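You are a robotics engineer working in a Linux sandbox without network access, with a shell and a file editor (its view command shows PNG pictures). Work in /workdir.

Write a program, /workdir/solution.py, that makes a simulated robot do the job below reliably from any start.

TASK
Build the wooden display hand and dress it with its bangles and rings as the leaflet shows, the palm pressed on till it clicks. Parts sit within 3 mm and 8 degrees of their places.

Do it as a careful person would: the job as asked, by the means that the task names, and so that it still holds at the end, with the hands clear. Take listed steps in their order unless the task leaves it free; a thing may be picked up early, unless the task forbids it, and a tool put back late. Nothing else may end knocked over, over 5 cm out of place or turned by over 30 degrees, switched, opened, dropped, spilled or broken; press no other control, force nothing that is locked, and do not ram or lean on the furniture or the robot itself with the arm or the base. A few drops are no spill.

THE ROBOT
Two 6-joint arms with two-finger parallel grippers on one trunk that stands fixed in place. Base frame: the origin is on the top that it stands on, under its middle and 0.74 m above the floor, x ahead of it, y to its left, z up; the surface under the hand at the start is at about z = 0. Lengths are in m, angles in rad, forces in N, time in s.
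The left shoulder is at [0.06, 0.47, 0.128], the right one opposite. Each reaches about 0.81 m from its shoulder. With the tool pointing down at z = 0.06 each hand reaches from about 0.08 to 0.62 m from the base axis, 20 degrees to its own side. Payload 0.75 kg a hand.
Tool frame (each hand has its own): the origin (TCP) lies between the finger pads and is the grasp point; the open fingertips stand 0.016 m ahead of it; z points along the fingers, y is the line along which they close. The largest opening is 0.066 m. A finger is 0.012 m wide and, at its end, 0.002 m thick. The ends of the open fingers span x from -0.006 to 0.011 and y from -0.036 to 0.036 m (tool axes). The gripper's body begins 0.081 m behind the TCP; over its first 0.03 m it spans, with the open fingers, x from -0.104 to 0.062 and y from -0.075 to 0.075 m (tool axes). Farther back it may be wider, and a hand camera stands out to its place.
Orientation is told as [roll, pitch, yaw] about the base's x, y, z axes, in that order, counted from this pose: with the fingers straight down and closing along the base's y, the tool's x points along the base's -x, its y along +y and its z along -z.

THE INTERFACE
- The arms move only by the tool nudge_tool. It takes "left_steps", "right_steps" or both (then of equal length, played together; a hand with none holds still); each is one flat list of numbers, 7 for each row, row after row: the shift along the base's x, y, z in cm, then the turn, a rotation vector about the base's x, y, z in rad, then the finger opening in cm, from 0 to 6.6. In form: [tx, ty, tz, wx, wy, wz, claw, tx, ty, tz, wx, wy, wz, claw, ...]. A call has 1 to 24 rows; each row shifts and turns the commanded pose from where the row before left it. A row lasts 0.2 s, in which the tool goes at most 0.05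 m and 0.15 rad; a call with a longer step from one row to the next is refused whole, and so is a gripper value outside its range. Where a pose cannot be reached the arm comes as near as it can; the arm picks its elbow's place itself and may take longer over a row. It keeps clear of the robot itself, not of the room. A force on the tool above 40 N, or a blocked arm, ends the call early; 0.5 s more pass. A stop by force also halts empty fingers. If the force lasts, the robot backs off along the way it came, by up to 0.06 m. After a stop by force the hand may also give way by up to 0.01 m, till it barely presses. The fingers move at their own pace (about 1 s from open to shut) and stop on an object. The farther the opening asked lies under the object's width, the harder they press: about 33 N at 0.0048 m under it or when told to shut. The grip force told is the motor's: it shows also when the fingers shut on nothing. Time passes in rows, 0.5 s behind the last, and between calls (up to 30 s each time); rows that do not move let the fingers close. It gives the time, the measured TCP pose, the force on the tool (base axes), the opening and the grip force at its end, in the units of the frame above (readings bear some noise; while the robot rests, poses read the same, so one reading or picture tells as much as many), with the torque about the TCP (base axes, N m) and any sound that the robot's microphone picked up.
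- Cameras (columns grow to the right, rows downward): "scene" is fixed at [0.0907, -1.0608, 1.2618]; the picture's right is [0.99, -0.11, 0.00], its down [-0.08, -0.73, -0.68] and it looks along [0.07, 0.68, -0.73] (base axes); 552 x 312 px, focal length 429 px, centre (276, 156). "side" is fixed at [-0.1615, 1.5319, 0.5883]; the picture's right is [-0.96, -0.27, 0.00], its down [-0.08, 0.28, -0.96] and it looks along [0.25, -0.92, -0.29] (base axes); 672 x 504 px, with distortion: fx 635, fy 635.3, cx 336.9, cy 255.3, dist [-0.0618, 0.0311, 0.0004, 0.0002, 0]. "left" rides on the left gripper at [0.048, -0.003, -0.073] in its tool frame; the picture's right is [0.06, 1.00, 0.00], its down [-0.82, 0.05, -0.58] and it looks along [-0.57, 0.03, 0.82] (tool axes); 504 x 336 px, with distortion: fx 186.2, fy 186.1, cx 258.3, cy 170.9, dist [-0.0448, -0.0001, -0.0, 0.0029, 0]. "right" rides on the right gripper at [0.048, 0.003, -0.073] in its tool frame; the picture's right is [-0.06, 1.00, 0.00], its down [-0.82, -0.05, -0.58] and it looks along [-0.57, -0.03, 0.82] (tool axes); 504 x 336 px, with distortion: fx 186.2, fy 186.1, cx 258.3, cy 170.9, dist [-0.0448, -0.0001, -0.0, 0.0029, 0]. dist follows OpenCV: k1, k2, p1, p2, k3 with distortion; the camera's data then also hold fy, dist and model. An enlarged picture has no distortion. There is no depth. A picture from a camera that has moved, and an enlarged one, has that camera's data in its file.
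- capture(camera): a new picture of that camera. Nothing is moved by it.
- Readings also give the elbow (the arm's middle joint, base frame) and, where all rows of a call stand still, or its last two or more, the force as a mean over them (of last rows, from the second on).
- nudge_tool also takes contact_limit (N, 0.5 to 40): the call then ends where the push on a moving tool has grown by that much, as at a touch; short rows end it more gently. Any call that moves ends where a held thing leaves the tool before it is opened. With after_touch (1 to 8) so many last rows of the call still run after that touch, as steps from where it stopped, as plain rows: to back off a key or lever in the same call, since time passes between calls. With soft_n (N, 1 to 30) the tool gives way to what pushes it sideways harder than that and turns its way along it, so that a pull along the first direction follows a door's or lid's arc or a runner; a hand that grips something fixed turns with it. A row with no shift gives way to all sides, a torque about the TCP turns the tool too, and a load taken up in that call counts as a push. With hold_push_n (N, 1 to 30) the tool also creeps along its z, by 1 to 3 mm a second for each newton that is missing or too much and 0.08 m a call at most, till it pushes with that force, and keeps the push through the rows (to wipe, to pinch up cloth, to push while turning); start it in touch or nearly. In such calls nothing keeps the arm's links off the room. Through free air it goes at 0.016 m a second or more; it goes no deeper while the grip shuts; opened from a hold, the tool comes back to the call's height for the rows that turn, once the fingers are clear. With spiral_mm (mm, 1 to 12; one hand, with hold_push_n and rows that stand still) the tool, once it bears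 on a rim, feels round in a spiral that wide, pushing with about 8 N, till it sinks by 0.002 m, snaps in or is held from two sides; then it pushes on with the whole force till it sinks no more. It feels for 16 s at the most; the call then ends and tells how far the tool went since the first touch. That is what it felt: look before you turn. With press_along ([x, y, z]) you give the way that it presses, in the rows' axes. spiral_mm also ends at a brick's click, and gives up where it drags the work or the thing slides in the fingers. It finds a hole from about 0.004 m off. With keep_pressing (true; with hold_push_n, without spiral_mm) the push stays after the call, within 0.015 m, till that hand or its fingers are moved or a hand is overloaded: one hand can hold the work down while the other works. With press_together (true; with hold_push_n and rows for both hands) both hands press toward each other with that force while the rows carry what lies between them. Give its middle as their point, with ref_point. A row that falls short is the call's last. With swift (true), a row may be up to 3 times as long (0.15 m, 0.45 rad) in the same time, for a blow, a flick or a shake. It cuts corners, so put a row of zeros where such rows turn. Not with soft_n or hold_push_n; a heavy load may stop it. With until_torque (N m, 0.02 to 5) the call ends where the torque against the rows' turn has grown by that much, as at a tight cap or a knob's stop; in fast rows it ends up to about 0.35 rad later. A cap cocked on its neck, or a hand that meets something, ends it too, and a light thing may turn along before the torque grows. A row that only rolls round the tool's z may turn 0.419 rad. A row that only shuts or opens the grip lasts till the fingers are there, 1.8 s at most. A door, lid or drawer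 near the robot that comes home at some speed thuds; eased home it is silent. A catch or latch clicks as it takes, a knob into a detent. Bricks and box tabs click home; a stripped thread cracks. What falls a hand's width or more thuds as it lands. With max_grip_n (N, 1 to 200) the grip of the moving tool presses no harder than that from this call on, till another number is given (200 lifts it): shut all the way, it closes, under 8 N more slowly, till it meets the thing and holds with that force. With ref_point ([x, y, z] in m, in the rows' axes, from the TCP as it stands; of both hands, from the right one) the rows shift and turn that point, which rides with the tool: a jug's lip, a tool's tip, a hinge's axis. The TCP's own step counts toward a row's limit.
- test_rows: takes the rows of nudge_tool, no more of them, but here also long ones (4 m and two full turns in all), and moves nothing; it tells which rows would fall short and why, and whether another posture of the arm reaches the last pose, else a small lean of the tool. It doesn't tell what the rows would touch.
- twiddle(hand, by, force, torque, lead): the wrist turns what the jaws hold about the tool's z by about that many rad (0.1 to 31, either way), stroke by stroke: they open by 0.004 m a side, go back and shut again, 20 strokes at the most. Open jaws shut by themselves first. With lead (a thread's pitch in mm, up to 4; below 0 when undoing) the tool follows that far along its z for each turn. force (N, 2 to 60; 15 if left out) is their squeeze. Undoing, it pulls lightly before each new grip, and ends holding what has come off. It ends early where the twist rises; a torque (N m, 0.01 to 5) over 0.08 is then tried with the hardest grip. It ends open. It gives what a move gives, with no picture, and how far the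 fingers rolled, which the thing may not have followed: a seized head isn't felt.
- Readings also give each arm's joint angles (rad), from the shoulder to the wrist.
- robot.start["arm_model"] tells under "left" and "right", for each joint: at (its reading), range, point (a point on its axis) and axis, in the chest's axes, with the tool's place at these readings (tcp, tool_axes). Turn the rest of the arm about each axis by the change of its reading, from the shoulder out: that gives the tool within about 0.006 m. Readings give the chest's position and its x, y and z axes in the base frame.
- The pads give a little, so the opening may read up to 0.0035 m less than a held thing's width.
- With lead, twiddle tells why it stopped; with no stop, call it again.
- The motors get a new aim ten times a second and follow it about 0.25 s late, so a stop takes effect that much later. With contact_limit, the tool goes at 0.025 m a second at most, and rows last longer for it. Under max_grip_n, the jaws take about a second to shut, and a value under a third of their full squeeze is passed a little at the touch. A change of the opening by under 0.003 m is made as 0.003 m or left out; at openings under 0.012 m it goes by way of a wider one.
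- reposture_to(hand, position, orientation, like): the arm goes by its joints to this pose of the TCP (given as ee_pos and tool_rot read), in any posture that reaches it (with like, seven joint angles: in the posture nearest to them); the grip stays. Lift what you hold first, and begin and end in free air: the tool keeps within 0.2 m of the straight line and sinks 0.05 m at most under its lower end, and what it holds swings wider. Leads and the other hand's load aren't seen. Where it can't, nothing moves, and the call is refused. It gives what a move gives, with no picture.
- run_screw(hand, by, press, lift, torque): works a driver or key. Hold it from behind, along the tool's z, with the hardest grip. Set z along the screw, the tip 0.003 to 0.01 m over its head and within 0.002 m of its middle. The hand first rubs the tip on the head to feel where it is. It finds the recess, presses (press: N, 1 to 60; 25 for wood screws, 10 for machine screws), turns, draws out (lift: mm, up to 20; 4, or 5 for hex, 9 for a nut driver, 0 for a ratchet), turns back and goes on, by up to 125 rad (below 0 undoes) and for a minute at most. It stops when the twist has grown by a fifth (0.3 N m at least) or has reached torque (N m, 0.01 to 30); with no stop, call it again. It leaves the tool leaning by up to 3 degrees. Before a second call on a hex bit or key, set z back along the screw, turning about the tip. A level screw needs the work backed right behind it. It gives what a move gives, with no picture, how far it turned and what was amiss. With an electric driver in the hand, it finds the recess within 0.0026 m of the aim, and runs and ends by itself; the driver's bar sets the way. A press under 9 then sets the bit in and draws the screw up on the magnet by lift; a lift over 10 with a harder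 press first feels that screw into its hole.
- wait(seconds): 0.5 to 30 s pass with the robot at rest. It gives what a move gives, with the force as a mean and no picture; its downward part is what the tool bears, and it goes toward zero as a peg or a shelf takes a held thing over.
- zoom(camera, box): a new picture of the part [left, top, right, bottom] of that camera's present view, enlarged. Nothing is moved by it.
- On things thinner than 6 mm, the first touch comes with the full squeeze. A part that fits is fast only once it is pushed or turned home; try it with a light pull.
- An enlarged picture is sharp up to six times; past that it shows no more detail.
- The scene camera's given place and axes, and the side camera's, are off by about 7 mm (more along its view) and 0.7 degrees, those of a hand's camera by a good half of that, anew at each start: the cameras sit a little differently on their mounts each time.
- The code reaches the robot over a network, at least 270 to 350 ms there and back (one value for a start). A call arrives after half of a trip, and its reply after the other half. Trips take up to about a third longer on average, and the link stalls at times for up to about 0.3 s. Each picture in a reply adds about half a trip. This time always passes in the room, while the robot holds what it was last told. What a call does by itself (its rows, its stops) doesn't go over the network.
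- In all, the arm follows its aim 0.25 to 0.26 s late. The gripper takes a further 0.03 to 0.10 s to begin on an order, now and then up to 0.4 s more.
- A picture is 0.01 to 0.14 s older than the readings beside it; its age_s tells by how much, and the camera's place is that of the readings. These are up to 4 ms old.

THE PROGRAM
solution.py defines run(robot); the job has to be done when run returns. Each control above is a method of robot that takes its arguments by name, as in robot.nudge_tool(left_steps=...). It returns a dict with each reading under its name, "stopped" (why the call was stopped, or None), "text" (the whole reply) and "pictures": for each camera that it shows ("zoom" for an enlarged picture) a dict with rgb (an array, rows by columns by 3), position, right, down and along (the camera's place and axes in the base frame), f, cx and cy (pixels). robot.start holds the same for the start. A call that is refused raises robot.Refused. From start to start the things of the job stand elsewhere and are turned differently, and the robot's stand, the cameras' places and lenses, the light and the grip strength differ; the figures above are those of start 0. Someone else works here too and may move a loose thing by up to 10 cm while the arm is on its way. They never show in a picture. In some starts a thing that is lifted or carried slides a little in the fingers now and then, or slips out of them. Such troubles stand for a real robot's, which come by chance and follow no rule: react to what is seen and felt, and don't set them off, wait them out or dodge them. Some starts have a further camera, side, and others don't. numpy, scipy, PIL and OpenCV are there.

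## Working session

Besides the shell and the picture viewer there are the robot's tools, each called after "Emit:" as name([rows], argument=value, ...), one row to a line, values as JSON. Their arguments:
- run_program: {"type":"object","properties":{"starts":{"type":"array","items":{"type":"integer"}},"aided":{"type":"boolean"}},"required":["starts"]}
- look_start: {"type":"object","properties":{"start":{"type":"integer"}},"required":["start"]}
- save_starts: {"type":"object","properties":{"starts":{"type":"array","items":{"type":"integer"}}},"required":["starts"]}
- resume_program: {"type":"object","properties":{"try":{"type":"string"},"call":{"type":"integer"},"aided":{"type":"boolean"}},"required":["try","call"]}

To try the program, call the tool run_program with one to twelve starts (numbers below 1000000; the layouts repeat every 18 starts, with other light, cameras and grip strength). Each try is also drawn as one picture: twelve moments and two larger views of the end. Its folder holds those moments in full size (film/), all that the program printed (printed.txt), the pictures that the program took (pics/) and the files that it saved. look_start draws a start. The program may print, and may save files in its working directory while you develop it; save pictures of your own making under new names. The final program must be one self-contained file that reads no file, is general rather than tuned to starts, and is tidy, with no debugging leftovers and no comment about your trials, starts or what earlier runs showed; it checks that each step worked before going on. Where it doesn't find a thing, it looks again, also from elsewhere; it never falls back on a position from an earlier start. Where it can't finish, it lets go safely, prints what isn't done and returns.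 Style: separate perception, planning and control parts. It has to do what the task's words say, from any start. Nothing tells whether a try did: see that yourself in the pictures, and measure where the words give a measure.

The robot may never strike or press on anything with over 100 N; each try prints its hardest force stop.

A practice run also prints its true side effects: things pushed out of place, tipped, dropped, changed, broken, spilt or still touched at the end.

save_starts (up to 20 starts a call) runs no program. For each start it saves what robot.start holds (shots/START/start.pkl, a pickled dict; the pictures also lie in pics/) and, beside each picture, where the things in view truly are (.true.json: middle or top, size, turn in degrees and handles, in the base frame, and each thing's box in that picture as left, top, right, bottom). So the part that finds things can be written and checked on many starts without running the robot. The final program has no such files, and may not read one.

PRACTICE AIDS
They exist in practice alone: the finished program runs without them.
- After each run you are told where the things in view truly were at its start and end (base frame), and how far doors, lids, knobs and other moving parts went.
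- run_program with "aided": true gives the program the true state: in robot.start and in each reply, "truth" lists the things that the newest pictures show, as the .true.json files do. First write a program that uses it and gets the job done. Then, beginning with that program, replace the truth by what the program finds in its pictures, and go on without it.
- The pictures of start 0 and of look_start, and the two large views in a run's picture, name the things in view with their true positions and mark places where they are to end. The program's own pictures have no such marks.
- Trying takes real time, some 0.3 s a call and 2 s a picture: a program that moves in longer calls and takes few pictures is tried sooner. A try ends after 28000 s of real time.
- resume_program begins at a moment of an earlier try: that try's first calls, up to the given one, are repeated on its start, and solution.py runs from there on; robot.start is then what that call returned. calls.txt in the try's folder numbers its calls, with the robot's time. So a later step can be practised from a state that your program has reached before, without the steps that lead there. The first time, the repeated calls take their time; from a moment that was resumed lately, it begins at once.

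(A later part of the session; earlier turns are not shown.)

```bash
cd /workdir && ls && wc -l src/*.py exp/*.py && cat runs/007_start8/printed.txt | head -150
```

```text
build.sh
dev.py
exp
mont.py
pics
runs
shapefit.py
shots
solution.py
src
start0
t1.py
t2.py
t3.py
t4.py
t5.py
tmp
truth_all.py
  105 src/10_geometry.py
   59 src/20_kinematics.py
  156 src/30_shapes.py
   38 src/35_kit.py
  177 src/40_pictures.py
  143 src/50_belief.py
   75 src/55_eyes.py
  154 src/60_room.py
  153 src/70_arm.py
   34 exp/e1.py
   23 exp/e2.py
   43 exp/e3.py
   64 exp/rig.py
   46 exp/simple.py
 1270 total
False [0. 0. 0.] [0. 0. 0.]
    [7] r foot: ok sup 1.00 sh 1.00 sur 0.6 d [ 1.5 14.   0.6] -> [271.7 -22.1   0. ] [ -0.   -0.  113.6]
    [7] r board: ok sup 0.91 sh 0.86 sur 1.5 d [ 2.  -2.9  3.1] -> [201.1 201.2   0. ] [  -0.     0.  -109.4]
    [7] r palm: ok sup 0.92 sh 1.00 sur 1.4 d [-1.2  0.3 -2.7] -> [ 344.6 -267.    19.1] [  21.8 -120.6 -112.1]
    [7] r wrist: ok sup 0.82 sh 0.48 sur 0.7 d [-2.1 -0.6  0.4] -> [ 138.9 -185.3    0. ] [-0.  -0.  77.3]
    [7] r red bangle: ok sup 0.94 sh 0.48 sur 0.8 d [0.5 1.6 1. ] -> [ 231.3 -368.     0. ] [  -0.    0. -142.]
    [7] r green bangle: ok sup 0.98 sh 0.67 sur 0.4 d [-0.1  1.3  0.1] -> [ 490.9 -231.8   -0. ] [ -0.   -0.  -72.7]
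    [9] r foot: ok sup 0.88 sh 0.60 sur 1.1 d [ 5.5 -0.1  2.8] -> [271.8 -21.7  -0. ] [ -0.  -0. 113.]
    [9] r board: ok sup 1.00 sh 0.33 sur 1.0 d [-0.7  1.4 -0.1] -> [202.  201.8   0. ] [  -0.     0.  -109.6]
    [9] r palm: ok sup 0.96 sh 1.00 sur 1.7 d [-1.6 -0.1  0.5] -> [ 343.7 -265.9   19. ] [  21.5 -120.8 -111.8]
    [9] r wrist: ok sup 0.95 sh 0.81 sur 1.5 d [0.6 0.2 0.1] -> [ 139.1 -184.5   -0. ] [-0.   0.  77.3]
    [9] r red bangle: ok sup 0.99 sh 1.00 sur 1.5 d [-0.1  0.6  0.7] -> [ 231.2 -368.3    0. ] [  -0.     0.  -142.1]
    [9] r green bangle: ok sup 1.00 sh 1.00 sur 0.8 d [ 0.1  0.1 -0.7] -> [ 491.3 -231.9   -0. ] [ -0.    0.  -72.3]
    [11] r foot: ok sup 1.00 sh 0.22 sur 0.4 d [-0.4  0.5 -1.1] -> [271.5 -21.8  -0. ] [ -0.   -0.  112.7]
    [11] r palm: ok sup 0.89 sh 1.00 sur 1.3 d [-0.8 -0.7  0.6] -> [ 344.5 -266.2   18.9] [  21.2 -120.3 -111.7]
    [11] r wrist: ok sup 1.00 sh 1.00 sur 1.4 d [-0.8  0.3  0.7] -> [ 138.8 -185.    -0. ] [ 0.  -0.  77.1]
    [11] r green bangle: ok sup 1.00 sh 0.96 sur 0.9 d [-0.4  0.3 -0.6] -> [ 491.8 -232.    -0. ] [ -0.    0.  -72.2]
errors [ 0.6 -0.3  0.3 -1.1 -1.   1.5]
True [-3.8  4.3  3.3] [-0.2  0.  -0.3]
    [14] l foot: ok sup 1.00 sh 1.00 sur 2.1 d [ 19.  -23.2 -20.9] -> [271.1 -22.1  -0. ] [ -0.   -0.  113.3]
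    [14] l board: ok sup 0.86 sh 0.79 sur 1.4 d [-1.1  2.9 -0.2] -> [201.4 202.    0. ] [  -0.     0.  -109.6]
    [14] l palm: ok sup 0.87 sh 1.00 sur 1.7 d [ 1.4 -1.7 -0. ] -> [ 344.5 -267.1   19.1] [  21.3 -120.3 -111.9]
    [14] l wrist: ok sup 1.00 sh 1.00 sur 0.3 d [0.2 0.1 0.2] -> [ 139.1 -185.7   -0. ] [ 0.  -0.  77.2]
    [14] l red bangle: ok sup 1.00 sh 1.00 sur 1.0 d [-0.   0.1 -0.7] -> [ 231.8 -369.6    0. ] [  -0.     0.  -142.1]
    [14] l white bangle: ok sup 0.98 sh 1.00 sur 1.3 d [-3.  -1.7 -0.5] -> [ 368.  -476.9   -0. ] [   0.    0. -122.]
    [14] l green bangle: ok sup 1.00 sh 1.00 sur 0.5 d [ 0.2 -0.2 -0.2] -> [ 492.  -233.4    0. ] [ -0.   0. -72.]
    [16] l foot: ok sup 1.00 sh 0.61 sur 1.3 d [ 1.7 -1.6 -2. ] -> [272.1 -22.8  -0. ] [ -0.   -0.  112.8]
    [16] l board: ok sup 0.85 sh 0.84 sur 1.4 d [-0.3 -0.9  1.4] -> [202.5 201.8   0. ] [  -0.     0.  -109.7]
    [16] l palm: ok sup 0.77 sh 0.25 sur 1.7 d [-0.7  1.3  0.4] -> [ 344.5 -267.7   19.2] [  21.  -120.2 -112. ]
    [16] l wrist: NO sup 0.00 sh 0.13 sur 0.0 d [0. 0. 0.] -> [ 139.2 -185.9   -0. ] [ 0.  -0.  77.2]
    [18] l board: ok sup 0.95 sh 0.72 sur 2.0 d [5.5 3.4 1.2] -> [204.2 201.2   0. ] [  -0.     0.  -109.9]
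    [18] l palm: ok sup 1.00 sh 0.17 sur 3.0 d [ 3.  -2.2  0. ] -> [ 344.7 -268.6   19.2] [  20.5 -120.3 -112.2]
    [18] l green bangle: ok sup 0.96 sh 1.00 sur 2.4 d [ 0.4 -0.5 -2. ] -> [ 492.3 -235.5    0. ] [ -0.    0.  -72.2]
errors [ 0.2 -1.7  0.2 -1.8 -2.9  3.4]
grasp score 0.5994921814820446
    [20] l foot: ok sup 0.96 sh 0.90 sur 2.3 d [ 1.8 -5.8 -3. ] -> [276.9 -23.5  -0. ] [ -0.   -0.  113.5]
    [22] l foot: ok sup 0.98 sh 0.87 sur 0.9 d [-0.  -0.4  0.2] -> [277.2 -24.   -0. ] [ -0.   -0.  113.6]
  settle False 8 [-0.2 -0.9  1. ] [-0.4 -0.3 -0.2]
down left n 31 t 51.9 tcp [278.1 -26.9 114.3] F [ 1.7 -1.8  4. ] open 0.03 0.1
[-0.5 -0.3 -0.7] [ 0.2 -0.   0.2]
  settle True 0 [ 0.1  0.4 -0.8] [ 0.1 -0.1  0.2]
at left n 31 t 51.9 tcp [278.1 -26.9 114.3] F [ 1.7 -1.8  4. ] open 0.03 0.1
shut left n 32 t 53.4 tcp [279.3 -26.4 114. ] F [ 1.5 -1.3  6.1] open 0.0048 32.5
lifted left n 33 t 55.2 tcp [276.9 -23.  114.1] F [ -4.7  15.8 -20.4] open 0.0048 32.8
    [34] l foot: ok sup 0.98 sh 0.79 sur 0.6 d [-1.7 -1.  -0.2] -> [ 21.2  -0.3 112.3] [-179.2    0.1   14.2]
[([0.27, -0.018, 0.06], 114.0, 0)]
turned left n 35 t 59.2 tcp [338.2 -21.2 121.9] F [-10.7  22.4 -23.9] open 0.0048 33.0
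set left n 36 t 60.8 tcp [339.1 -21.  114.1] F [ 3.4 -4.9 -2.5] open 0.0048 33.1
    [39] l foot: ok sup 0.96 sh 0.83 sur 1.1 d [ 3.  -3.1 -1.6] -> [336.2 -20.3  -0.1] [  0.2  -0.1 159.2]
[([0.33, -0.018, 0.06], 160.0, 0)]
===== A
grasp score 0.5743711789248441
    [42] r palm: ok sup 0.90 sh 0.89 sur 2.1 d [ 0.2  1.6 -0.5] -> [ 344.4 -268.2   19.8] [  20.5 -121.1 -112.1]
    [44] r palm: ok sup 0.87 sh 0.90 sur 0.8 d [ 0.   0.1 -0.6] -> [ 344.4 -268.3   19.9] [  20.5 -121.2 -112.1]
  settle True 5 [ 0.3 -0.1 -0.2] [ 0.1 -0.2 -0.2]
down right n 50 t 82.9 tcp [ 341.9 -261.5   30.9] F [1.5 2.5 4.4] open 0.0661 0.0
[-0.3  0.2 -1.6] [ 0.3 -0.2 -0.3]
  settle False 3 [-0.3  1.8  1.1] [0.2 0.1 0.5]
at right n 53 t 86.6 tcp [ 342.5 -263.6   28.3] F [-6.6 -5.4 -0.3] open 0.0661 0.0
shut right n 54 t 88.7 tcp [ 344.6 -263.2   30. ] F [-1.3 -2.6  2.9] open 0.0 23.3
lifted right n 55 t 90.9 tcp [ 345.2 -261.8   53.3] F [-0.8 -1.2 -6.9] open 0.0 23.4
    [56] r palm: NO sup 0.17 sh 0.48 sur 5.5 d [-6.9 -0.9  8.6] -> [ 3.9  1.8 10.5] [-69.9 -69.1  69.3]
[([0.337, -0.207, 0.015], -163.0, 95)]
    [58] r palm: NO sup 0.06 sh 0.48 sur 1.8 d [-0.8  2.9  2.7] -> [ 3.9  1.8 10.5] [-69.9 -69.1  69.3]
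[([0.337, -0.207, 0.015], -163.0, 95)]
===== B
grasp score 0.5799827794969881
    [64] r palm: ok sup 0.96 sh 0.83 sur 1.1 d [ 0.7  0.9 -2.9] -> [ 337.2 -256.5   19.3] [  17.5 -124.  -113.6]
    [66] r palm: ok sup 0.95 sh 0.77 sur 0.5 d [ 0.3  0.2 -0.2] -> [ 337.1 -256.5   19.3] [  17.5 -124.  -113.5]
  settle True 1 [ 0.2 -0.  -0.1] [ 0.1 -0.  -0. ]
down right n 68 t 109.7 tcp [ 312.9 -174.1   31.6] F [0.8 1.5 4.3] open 0.044 0.1
[ 0.7  0.4 -0.3] [-0.1 -0.2  0.2]
  settle True 0 [ 0.2  0.7 -0.4] [-0.2 -0.1  0.2]
at right n 68 t 109.7 tcp [ 312.9 -174.1   31.6] F [0.8 1.5 4.3] open 0.044 0.1
shut right n 69 t 110.9 tcp [ 313.  -174.3   31.4] F [-1.4  0.1  8.1] open 0.0395 32.4
  [70] REPLY stopped in row 3 (right hand): the held thing left the tool; the commanded pose is now the measured one ['stopped in row 3 (right hand): the held thing left the tool; the commanded pose is now the measured one']
lifted right n 70 t 112.6 tcp [ 311.9 -175.3   39. ] F [-0.8 -1.9 -1. ] open 0.0 21.6
    [71] r palm: ok sup 0.62 sh 0.63 sur 1.5 d [-0.7 -5.4 -0. ] -> [84.4 -1.7 23.6] [-72.9 -68.   68.8]
[([0.337, -0.208, 0.015], -162.0, 95)]
    [73] r palm: ok sup 0.59 sh 0.62 sur 1.3 d [ 0. -0.  0.] -> [84.4 -1.8 23.4] [-72.7 -67.8  68.9]
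[([0.337, -0.208, 0.015], -162.0, 95)]
===== C
grasp score 0.5862138474414831
    [79] r palm: ok sup 0.93 sh 0.77 sur 0.7 d [ 0.5  0.2 -2.1] -> [ 336.5 -257.2   19.1] [  17.1 -124.  -113.8]
    [81] r palm: ok sup 0.95 sh 0.72 sur 0.5 d [0.4 0.  0. ] -> [ 336.4 -257.2   19.1] [  17.1 -124.  -113.8]
  settle True 2 [-0.1  0.4  0.8] [ 0.2 -0.   0.3]
down right n 84 t 131.2 tcp [ 381.2 -177.    26.4] F [2.6 2.8 5.4] open 0.0272 0.0
[ 0.5  0.2 -1. ] [ 0.1 -0.2 -0.4]
  settle True 0 [ 0.3  0.4 -1. ] [-0.2  0.1 -0.4]
at right n 84 t 131.2 tcp [ 381.2 -177.    26.4] F [2.6 2.8 5.4] open 0.0272 0.0
shut right n 85 t 132.4 tcp [ 381.  -177.1   24.8] F [-0.7 -2.2  3.6] open 0.0232 33.3
  [86] REPLY stopped in row 6 (right hand): the held thing left the tool; the commanded pose is now the measured one ['stopped in row 6 (right hand): the held thing left the tool; the commanded pose is now the measured one']
lifted right n 86 t 134.8 tcp [ 381.8 -178.2   41.6] F [1.6 1.1 0. ] open 0.0 25.1
    [87] r palm: NO sup 0.31 sh 0.55 sur 1.8 d [1.5 0.7 2.3] -> [85.2 32.4 11.3] [-79.1 -50.9  51. ]
[([0.337, -0.21, 0.015], -164.0, 95)]
    [89] r palm: NO sup 0.30 sh 0.55 sur 1.4 d [ 1.3 -0.8  2.5] -> [85.2 32.4 11.3] [-79.1 -50.9  51. ]
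[([0.337, -0.21, 0.015], -164.0, 95)]
===== D
grasp score 0.020862851232139056
    [95] r palm: ok sup 0.82 sh 0.83 sur 1.2 d [ 1.8 -1.5 -3.2] -> [ 337.6 -259.6   18.9] [  16.9 -123.9 -113.8]
  [96] REPLY stopped in row 4 (right hand): the force on the tool passed its limit at 48 N (the readings are from after the stop); the commanded pose is now the measured one ['stops so far: 1, the hardest at 48 N', 'stopped in row 4 (right hand): the force on the tool passed its limit at 48 N (the readings are from after the stop); the commanded pose is now the measured one']
    [97] r palm: ok sup 0.84 sh 0.79 sur 0.7 d [ 0.1 -0.  -0.1] -> [ 337.7 -259.7   18.9] [  16.9 -123.8 -114. ]
  [98] REPLY stopped in row 2 (right hand): the force on the tool passed its limit at 59 N (the readings are from after the stop); the commanded pose is now the measured one ['stops so far: 2, the hardest at 59 N', 'stopped in row 2 (right hand): the force on the tool passed its limit at 59 N (the readings are from after the stop); the commanded pose is now the measured one']
Traceback (most recent call last):
  File "solution.py", line 1162, in run
    grasp(s,'palm',Gs,pre); T0=B.pose(s)
    ~~~~~^^^^^^^^^^^^^^^^^
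  File "solution.py", line 1149, in grasp
    settle(s,B.pose(name)@G@pose((0,0,-0.018)),axis=ax,along=0.003)
    ~~~~~~^^^^^^^^^^^^^^^^^^^^^^^^^^^^^^^^^^^^^^^^^^^^^^^^^^^^^^^^^
  File "solution.py", line 1129, in settle
    n=robot.n; ok=H.settle(s,T,**k); print('  settle',ok,robot.n-n,fmt(twist_pose(step_between(B.pose(s),T))))
                  ~~~~~~~~^^^^^^^^^
  File "solution.py", line 1058, in settle
    raise Trouble(f"the {side} hand met something")
<run_path>.Trouble: the right hand met something
```

```bash
cd /workdir && cat src/10_geometry.py src/20_kinematics.py src/30_shapes.py src/35_kit.py
```

```text
import cv2
import numpy as np
from scipy.spatial import ConvexHull
from scipy.spatial.distance import cdist
from scipy.spatial.transform import Rotation

# ======================================================================================
# Geometry
# ======================================================================================

MM = 1e-3
DEG = np.pi / 180
UP = np.array([0.0, 0.0, 1.0])


def unit(v):
    v = np.asarray(v, float)
    return v / np.maximum(np.linalg.norm(v, axis=-1, keepdims=True), 1e-12)


def norm(v):
    return np.linalg.norm(v, axis=-1)


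def wrap(angle):
    return (angle + np.pi) % (2 * np.pi) - np.pi


def heading(v):
    return np.arctan2(v[1], v[0])


def angle_between(a, b):
    return np.arccos(np.clip(unit(a) @ unit(b), -1, 1))


def rot(vector):
    """Rotation matrix of a rotation vector."""
    return cv2.Rodrigues(np.asarray(vector, float))[0]


def rotvec(matrix):
    return Rotation.from_matrix(matrix[:3, :3]).as_rotvec()


def rx(a):
    return rot([a, 0, 0])


def ry(a):
    return rot([0, a, 0])


def rz(a):
    return rot([0, 0, a])


def swing(a, b):
    """The least rotation that takes direction a to direction b."""
    return rot(unit(np.cross(a, b)) * angle_between(a, b))


def pose(position=(0, 0, 0), rotation=None):
    T = np.eye(4)
    T[:3, 3] = position
    if rotation is not None:
        T[:3, :3] = rotation
    return T


def inverse(T):
    return pose(-T[:3, :3].T @ T[:3, 3], T[:3, :3].T)


def apply(T, points):
    return np.asarray(points, float) @ T[:3, :3].T + T[:3, 3]


def shifted(T, shift):
    return pose(T[:3, 3] + shift, T[:3, :3])


def twist_pose(twist):
    """Pose of a six-vector: shift, then rotation vector."""
    return pose(twist[:3], rot(twist[3:]))


def pose_twist(T):
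    return np.r_[T[:3, 3], rotvec(T)]


def step_between(A, B):
    """Shift and turn, in base axes, that lead from pose A to pose B."""
    return np.r_[B[:3, 3] - A[:3, 3], rotvec(B[:3, :3] @ A[:3, :3].T)]


def stepped(T, step):
    return pose(T[:3, 3] + step[:3], rot(step[3:]) @ T[:3, :3])


def tool_axes(azimuth, tilt, roll=0.0):
    """Tool that points toward azimuth, raised by tilt from straight down."""
    return rz(azimuth) @ ry(np.pi - tilt) @ rz(roll)


# ======================================================================================
# Kinematics
# ======================================================================================


class Kinematics:
    """One arm: waist, shoulder, elbow, forearm roll, wrist bend, tool roll."""

    def __init__(self, model, chest):
        used = [0, 1, 3, 4, 5, 6]
        points = np.array(model["point"])[used]
        mirror = np.sign(model["axis"][0][2])
        self.used = used
        self.sign = np.array([mirror, 1, 1, mirror, 1, mirror])
        self.shoulder = points[1] + chest
        upper = points[2] - points[1]
        at = np.array(model["at"])[used] * self.sign
        self.upper = norm(upper)
        self.fore = norm(points[4] - points[2])
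        self.hand = norm(np.array(model["tcp"]) - points[4])
        self.crank = np.arctan2(upper @ rz(at[0])[:, 0], upper[2]) - at[1]
        self.low, self.high = np.array(model["range"])[used].T + np.array([[0.06], [-0.06]])
        self.low[2] = self.crank + 0.25
        self.low[4] = 0.2

    def chain(self, q):
        """Tool pose, a point on each joint's axis, and the axes."""
        waist = rz(q[0])
        elbow = self.shoulder + waist @ ry(q[1] + self.crank)[:, 2] * self.upper
        forearm = waist @ ry(q[1] + q[2]) @ rz(q[3])
        wrist = elbow + forearm[:, 2] * self.fore
        tool = forearm @ ry(q[4]) @ rz(q[5])
        points = np.array([self.shoulder, self.shoulder, elbow, wrist, wrist, wrist])
        axes = np.array([UP, waist[:, 1], waist[:, 1], forearm[:, 2], forearm[:, 1], tool[:, 2]])
        return pose(wrist + tool[:, 2] * self.hand, tool), points, axes

    def forward(self, q):
        return self.chain(q)[0]

    def jacobian(self, q):
        T, points, axes = self.chain(q)
        return np.hstack([np.cross(axes, T[:3, 3] - points), axes]).T

    def solve(self, T):
        """Joint angles for a tool pose, whatever the joints' ranges."""
        reach = T[:3, 3] - T[:3, 2] * self.hand - self.shoulder
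        a, b, d = self.upper, self.fore, norm(reach)
        bend = np.arccos(np.clip((d * d - a * a - b * b) / (2 * a * b), -1, 1))
        lean = np.arctan2(norm(reach[:2]), reach[2]) - np.arctan2(b * np.sin(bend), a + b * np.cos(bend))
        waist = heading(reach)
        W = (rz(waist) @ ry(lean + bend)).T @ T[:3, :3]
        return np.array([waist, lean - self.crank, bend + self.crank, np.arctan2(W[1, 2], W[0, 2]),
                         np.arccos(np.clip(W[2, 2], -1, 1)), np.arctan2(W[2, 1], -W[2, 0])])

    def margin(self, q):
        """How far the joints are inside their ranges."""
        return min((q - self.low).min(), (self.high - q).min())


# ======================================================================================
# Shapes of the kit and of the jaws, in mm
# ======================================================================================


def oval(half_x, half_y, z, sides=32, x=0.0):
    """Level ring: two half circles of radius half_y, joined by straight sides."""
    a = (np.arange(sides) + 0.5) * 2 * np.pi / sides
    r = half_y * (1 + (np.pi / sides) ** 2 / 6)
    return np.c_[x + r * np.cos(a) + (half_x - half_y) * np.sign(np.cos(a)), r * np.sin(a), np.full(sides, z)]


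def lathe(profile, sides=24):
    return np.array([oval(r, r, z, sides) for r, z in profile])


def bar(sections):
    return np.array([[(x, y, z), (-x, y, z), (-x, -y, z), (x, -y, z)] for x, y, z in sections], float)


def block(half_x, half_y, low, high):
    return bar([(0, 0, low), (half_x, half_y, low), (half_x, half_y, high), (0, 0, high)])


class Shape:
    """A solid made of lofts; each loft is a stack of rings, from the underside outward and up."""

    def __init__(self, *lofts):
        quads, normals, ends, sides = [], [], [], []
        for rings in lofts:
            a = rings * MM
            b = np.roll(a, -1, 1)
            quad = np.stack([a[:-1], b[:-1], b[1:], a[1:]], 2)
            normal = unit(np.cross(quad[:, :, 2] - quad[:, :, 0], quad[:, :, 3] - quad[:, :, 1]))
            quads.append(quad.reshape(-1, 4, 3))
            normals.append(normal.reshape(-1, 3))
            for p, q, m, n in ((a[1:-1], b[1:-1], normal[1:], normal[:-1]),
                               (a[1:], a[:-1], normal, np.roll(normal, 1, 1))):
                ends.append(np.stack([p, q], 2).reshape(-1, 2, 3))
                sides.append(np.stack([m, n], 2).reshape(-1, 2, 3))
        self.quads, self.normals = np.vstack(quads), np.vstack(normals)
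        ends, sides = np.vstack(ends), np.vstack(sides)
        along = ends[:, 1] - ends[:, 0]
        convex = (np.cross(sides[:, 0], sides[:, 1]) * along).sum(1) > 1e-7
        self.ends, self.sides = ends[convex], sides[convex]
        self.sharp = (self.sides[:, 0] * self.sides[:, 1]).sum(1) < 0.55
        self.corners = np.unique(self.quads.reshape(-1, 3).round(6), axis=0)
        self.middle = (self.corners.min(0) + self.corners.max(0)) / 2
        self.radius = norm(self.corners - self.middle).max()

    def edges(self, eye, spacing):
        """Points on the silhouette and on sharp edges, their directions, and which are silhouette."""
        facing = (self.sides * (eye - self.ends.mean(1))[:, None]).sum(2) > 0
        rim = facing[:, 0] != facing[:, 1]
        use = rim | (self.sharp & facing[:, 0])
        ends, rim = np.where(facing[use, :1, None], self.ends[use], self.ends[use, ::-1]), rim[use]
        length = norm(unit(ends[:, 1] - eye) - unit(ends[:, 0] - eye))
        total = np.cumsum(length)
        marks = np.arange(spacing / 2, length.sum(), spacing)
        k = np.searchsorted(total, marks)
        along = ends[k, 1] - ends[k, 0]
        return ends[k, 1] - along * ((total[k] - marks) / length[k])[:, None], unit(along), rim[k]

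    def depth(self, placed, rays):
        """Depth at which rays (x/z, y/z) meet the shape, whose pose in the camera is given."""
        quads, normals = apply(placed, self.quads), self.normals @ placed[:3, :3].T
        offset = (quads.mean(1) * normals).sum(1)
        front = (offset < 0) & (quads[:, :, 2].min(1) > MM)
        flat = (quads[front, :, :2] / quads[front, :, 2:]).astype(np.float32)
        low, high = flat.min(1), flat.max(1)
        x, y = rays.astype(np.float32).T[:, :, None]
        i, j = np.nonzero((x >= low[:, 0]) & (x <= high[:, 0]) & (y >= low[:, 1]) & (y <= high[:, 1]))
        a = flat[j] - rays[i, None]
        b = np.roll(a, -1, 1)
        inside = (a[..., 0] * b[..., 1] - a[..., 1] * b[..., 0] <= 1e-12).all(1)
        i, j = i[inside], np.nonzero(front)[0][j[inside]]
        depth = np.full(len(rays), np.inf)
        np.minimum.at(depth, i, np.abs(offset[j] / ((normals[j, :2] * rays[i]).sum(1) + normals[j, 2] - 1e-12)))
        return depth


PEG = 13
FOOT_TOP, ROD_TOP, WRIST_TOP, BANGLE_TOP, RING_TOP = 19.7, 119.3, 75, 15, 9
SOCKETS = {"thumb": pose((-63.7, 0, 60.8), ry(-24.5 * DEG)), "index": pose((-34.5, 0, 89)),
           "middle": pose((-11.5, 0, 92)), "third": pose((11.5, 0, 89)), "little": pose((34.5, 0, 86))}
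DIGITS = {"thumb": (10, 50, [0.5]), "index": (7.9, 66, [0.41, 0.7]), "middle": (7.9, 80, [0.41, 0.7]),
          "third": (7.9, 66, [0.41, 0.7]), "little": (7, 50, [0.41, 0.7])}


def digit_shape(radius, length, joints):
    """A finger with its origin where the peg meets the body."""
    profile = [(0, -PEG), (3, -PEG), (4, 1 - PEG), (4, 0), (radius, 0)]
    for joint in joints:
        r, z = radius * (1 - 0.07 * joint), joint * length
        profile += [(r, z - 0.035 * length), (0.86 * r, z - 0.015 * length), (0.86 * r, z + 0.015 * length),
                    (r - 0.1, z + 0.035 * length)]
    profile += [(radius * r, length - radius * z) for r, z in
                ((0.91, 1.1), (0.83, 0.68), (0.65, 0.3), (0.35, 0), (0, 0))]
    return Shape(lathe(profile, 16))


def palm_shape():
    body = np.array([oval(*s) for s in ((0, 0, 0), (20.8, 18.8, 0), (35.7, 16, 26), (45, 13, 50), (46.5, 12, 72),
                                        (0, 0, 72))])
    slot = bar([(0, 0, 3), (6.5, 3, 3), (6.5, 3, -0.05), (7.5, 4, -0.05)])
    neck = apply(SOCKETS["thumb"], lathe([(11.8, -15.5), (0, -15.5)], 32))
    ball = np.array([oval(0, 0, 8, x=-15), oval(13.4, 13.4, 8, x=-15), oval(20.2, 13, 31.6, x=-36), *neck])
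    knuckles = []
    for name, T in SOCKETS.items():
        r, low = (11.8, -15.5) if name == "thumb" else (11, 72 - T[2, 3])
        knuckles.append(apply(T, lathe([(r, low), (r, -0.8), (r - 0.8, 0), (4.4, 0), (4.4, -14), (0, -14)])))
    return Shape(body, slot, ball, *knuckles)


FOOT = Shape(lathe([(0, 0), (66, 0), (66, FOOT_TOP - 1), (65, FOOT_TOP), (0, FOOT_TOP)], 64),
             bar([(6, 2.5, FOOT_TOP), (6, 2.5, ROD_TOP - 4.5), (4.5, 1, ROD_TOP), (0, 0, ROD_TOP)]),
             bar([(25.5, 8.3, 20.3), (25.5, 8.3, 20.6), (0, 0, 20.6)]) + (0, -50.2, 0))
WRIST = Shape(lathe([(7, 1), (7, 0), (28.5, 0), (28.5, 40), (27.5, 50), (25.5, 60), (21, WRIST_TOP),
                     (7, WRIST_TOP), (7, 1)], 40))
BANGLE = Shape(lathe([(30.2, 1), (30.2, 0), (33.6, 0), (34.5, 4), (34.5, 11), (33.6, BANGLE_TOP),
                      (30.2, BANGLE_TOP), (30.2, 1)], 48))
RING = Shape(lathe([(8.9, 1), (8.9, 0), (11.3, 0), (11.3, RING_TOP), (8.9, RING_TOP), (8.9, 1)]))
PALM = palm_shape()
BOARD_HOLES = [(x, 33.5, 22) for x in (-86, -43, 0, 43, 86)]
BOARD_POSTS = [(x, -25.5, 18) for x in (-70, 0, 70)]
BOARD = Shape(block(110, 52.5, 0, 5), block(110, 19, 5, 22)[1:] + (0, 33.5, 0),
              *[lathe([(10.5, -13), (10.5, 0), (7.5, 0), (7.5, 6), (0, 6)]) + p for p in BOARD_POSTS])
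LEAFLET_FACE = pose((0, -95, 0), rx(-27 * DEG))
LEAFLET = Shape(apply(LEAFLET_FACE, block(210, 1, 0, 297)))
CASE = Shape(block(80, 55, 35, 70))
DIGIT_SHAPES = {name: digit_shape(*size) for name, size in DIGITS.items()}
JAW_TIP, JAW_X = 16, 4.1


def jaw_section(back):
    """Least and greatest x, inner face and thickness of a jaw, this far behind its tip."""
    return (max(JAW_X - 5.2 - 0.4 * back, -28), JAW_X + 5.2 + 0.195 * back + max(back - 52, 0) * 0.4,
            0.1 * back - 0.1, min(1.3 + 0.37 * back, 19))


def jaws_shape(opening, backs):
    lofts = []
    for side in (1, -1):
        rings = []
        for back in backs:
            low, high, inner, thick = jaw_section(back)
            middle = ((low + high) / 2, side * (opening / MM / 2 + inner + thick / 2), 0)
            rings.append(bar([((high - low) / 2, thick / 2, JAW_TIP - back)])[0] + middle)
        lofts.append(np.array(rings + [np.tile(rings[-1].mean(0), (4, 1))]))
    return Shape(*lofts)


GRIPPER_BODY = Shape(block(22, 76, -100, -76), block(32, 28, -220, -100) - (10, 0, 0),
                     block(38, 26, -138, -95) - (78, 0, 0), block(20, 12, -96, -74) + (40, 0, 0))


class Solid:
    """A block with rounded upright edges, or its wall alone, for telling what the arms would touch."""

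    def __init__(self, half_x, half_y, low, high, corner=0.0, wall=None, at=np.eye(4)):
        self.local = pose(apply(at, (0, 0, (low + high) / 2)) * MM, at[:3, :3])
        self.sizes = np.array([half_x - corner, half_y - corner, (high - low) / 2, corner, wall or 1e4]) * MM


def drum(radius, low, high, wall=None, at=np.eye(4)):
    return Solid(radius, radius, low, high, radius, wall, at)


class Part:
    def __init__(self, shape, colour, solids):
        self.shape, self.colour, self.solids = shape, colour, solids
        hull = shape.corners[ConvexHull(shape.corners).vertices]
        self.skin = hull[np.unique((hull / 0.009).round(), axis=0, return_index=True)[1]]


BANGLES = ("red bangle", "white bangle", "green bangle")
FINGERS = ("index", "middle", "third", "little")
RINGS = (("gold ring", "index", 0), ("silver ring", "third", 0), ("blue ring", "third", 1))
KIT = {"foot": Part(FOOT, "black", [drum(66, 0, FOOT_TOP), Solid(6, 2.5, 0, ROD_TOP)]),
       "wrist": Part(WRIST, "wood", [drum(28.5, 0, 58), drum(23, 0, WRIST_TOP)]),
       "palm": Part(PALM, "wood", [Solid(33, 18, 0, 26, 18), Solid(46, 14, 26, 72, 14),
                                   Solid(20, 13, 20, 48, 13, at=pose((-45, 0, 0))),
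                                   *[drum(11.5, -20, 0, at=T) for T in SOCKETS.values()]]),
       "board": Part(BOARD, "wood", [Solid(110, 52.5, 0, 5), Solid(110, 19, 0, 22, at=pose((0, 33.5, 0))),
                                     *[drum(10.5, -18, 0, at=pose(p)) for p in BOARD_POSTS]]),
       "leaflet": Part(LEAFLET, "white", [Solid(210, 3, 0, 297, at=LEAFLET_FACE), Solid(210, 97, 0, 4),
                                          Solid(130, 45, 0, 190, at=pose((0, 50, 0)))]),
       "case": Part(CASE, "white", [Solid(84, 60, 0, 70)]),
       **{name: Part(BANGLE, name.split()[0], [drum(34.5, 0, BANGLE_TOP, 4.3)]) for name in BANGLES},
       **{name: Part(RING, name.split()[0], [drum(11.3, 0, RING_TOP)]) for name, _, _ in RINGS},
       **{name: Part(DIGIT_SHAPES[name], "wood", [drum(size[0], 0, size[1]), drum(4, -PEG, 0)])
          for name, size in DIGITS.items()}}
```

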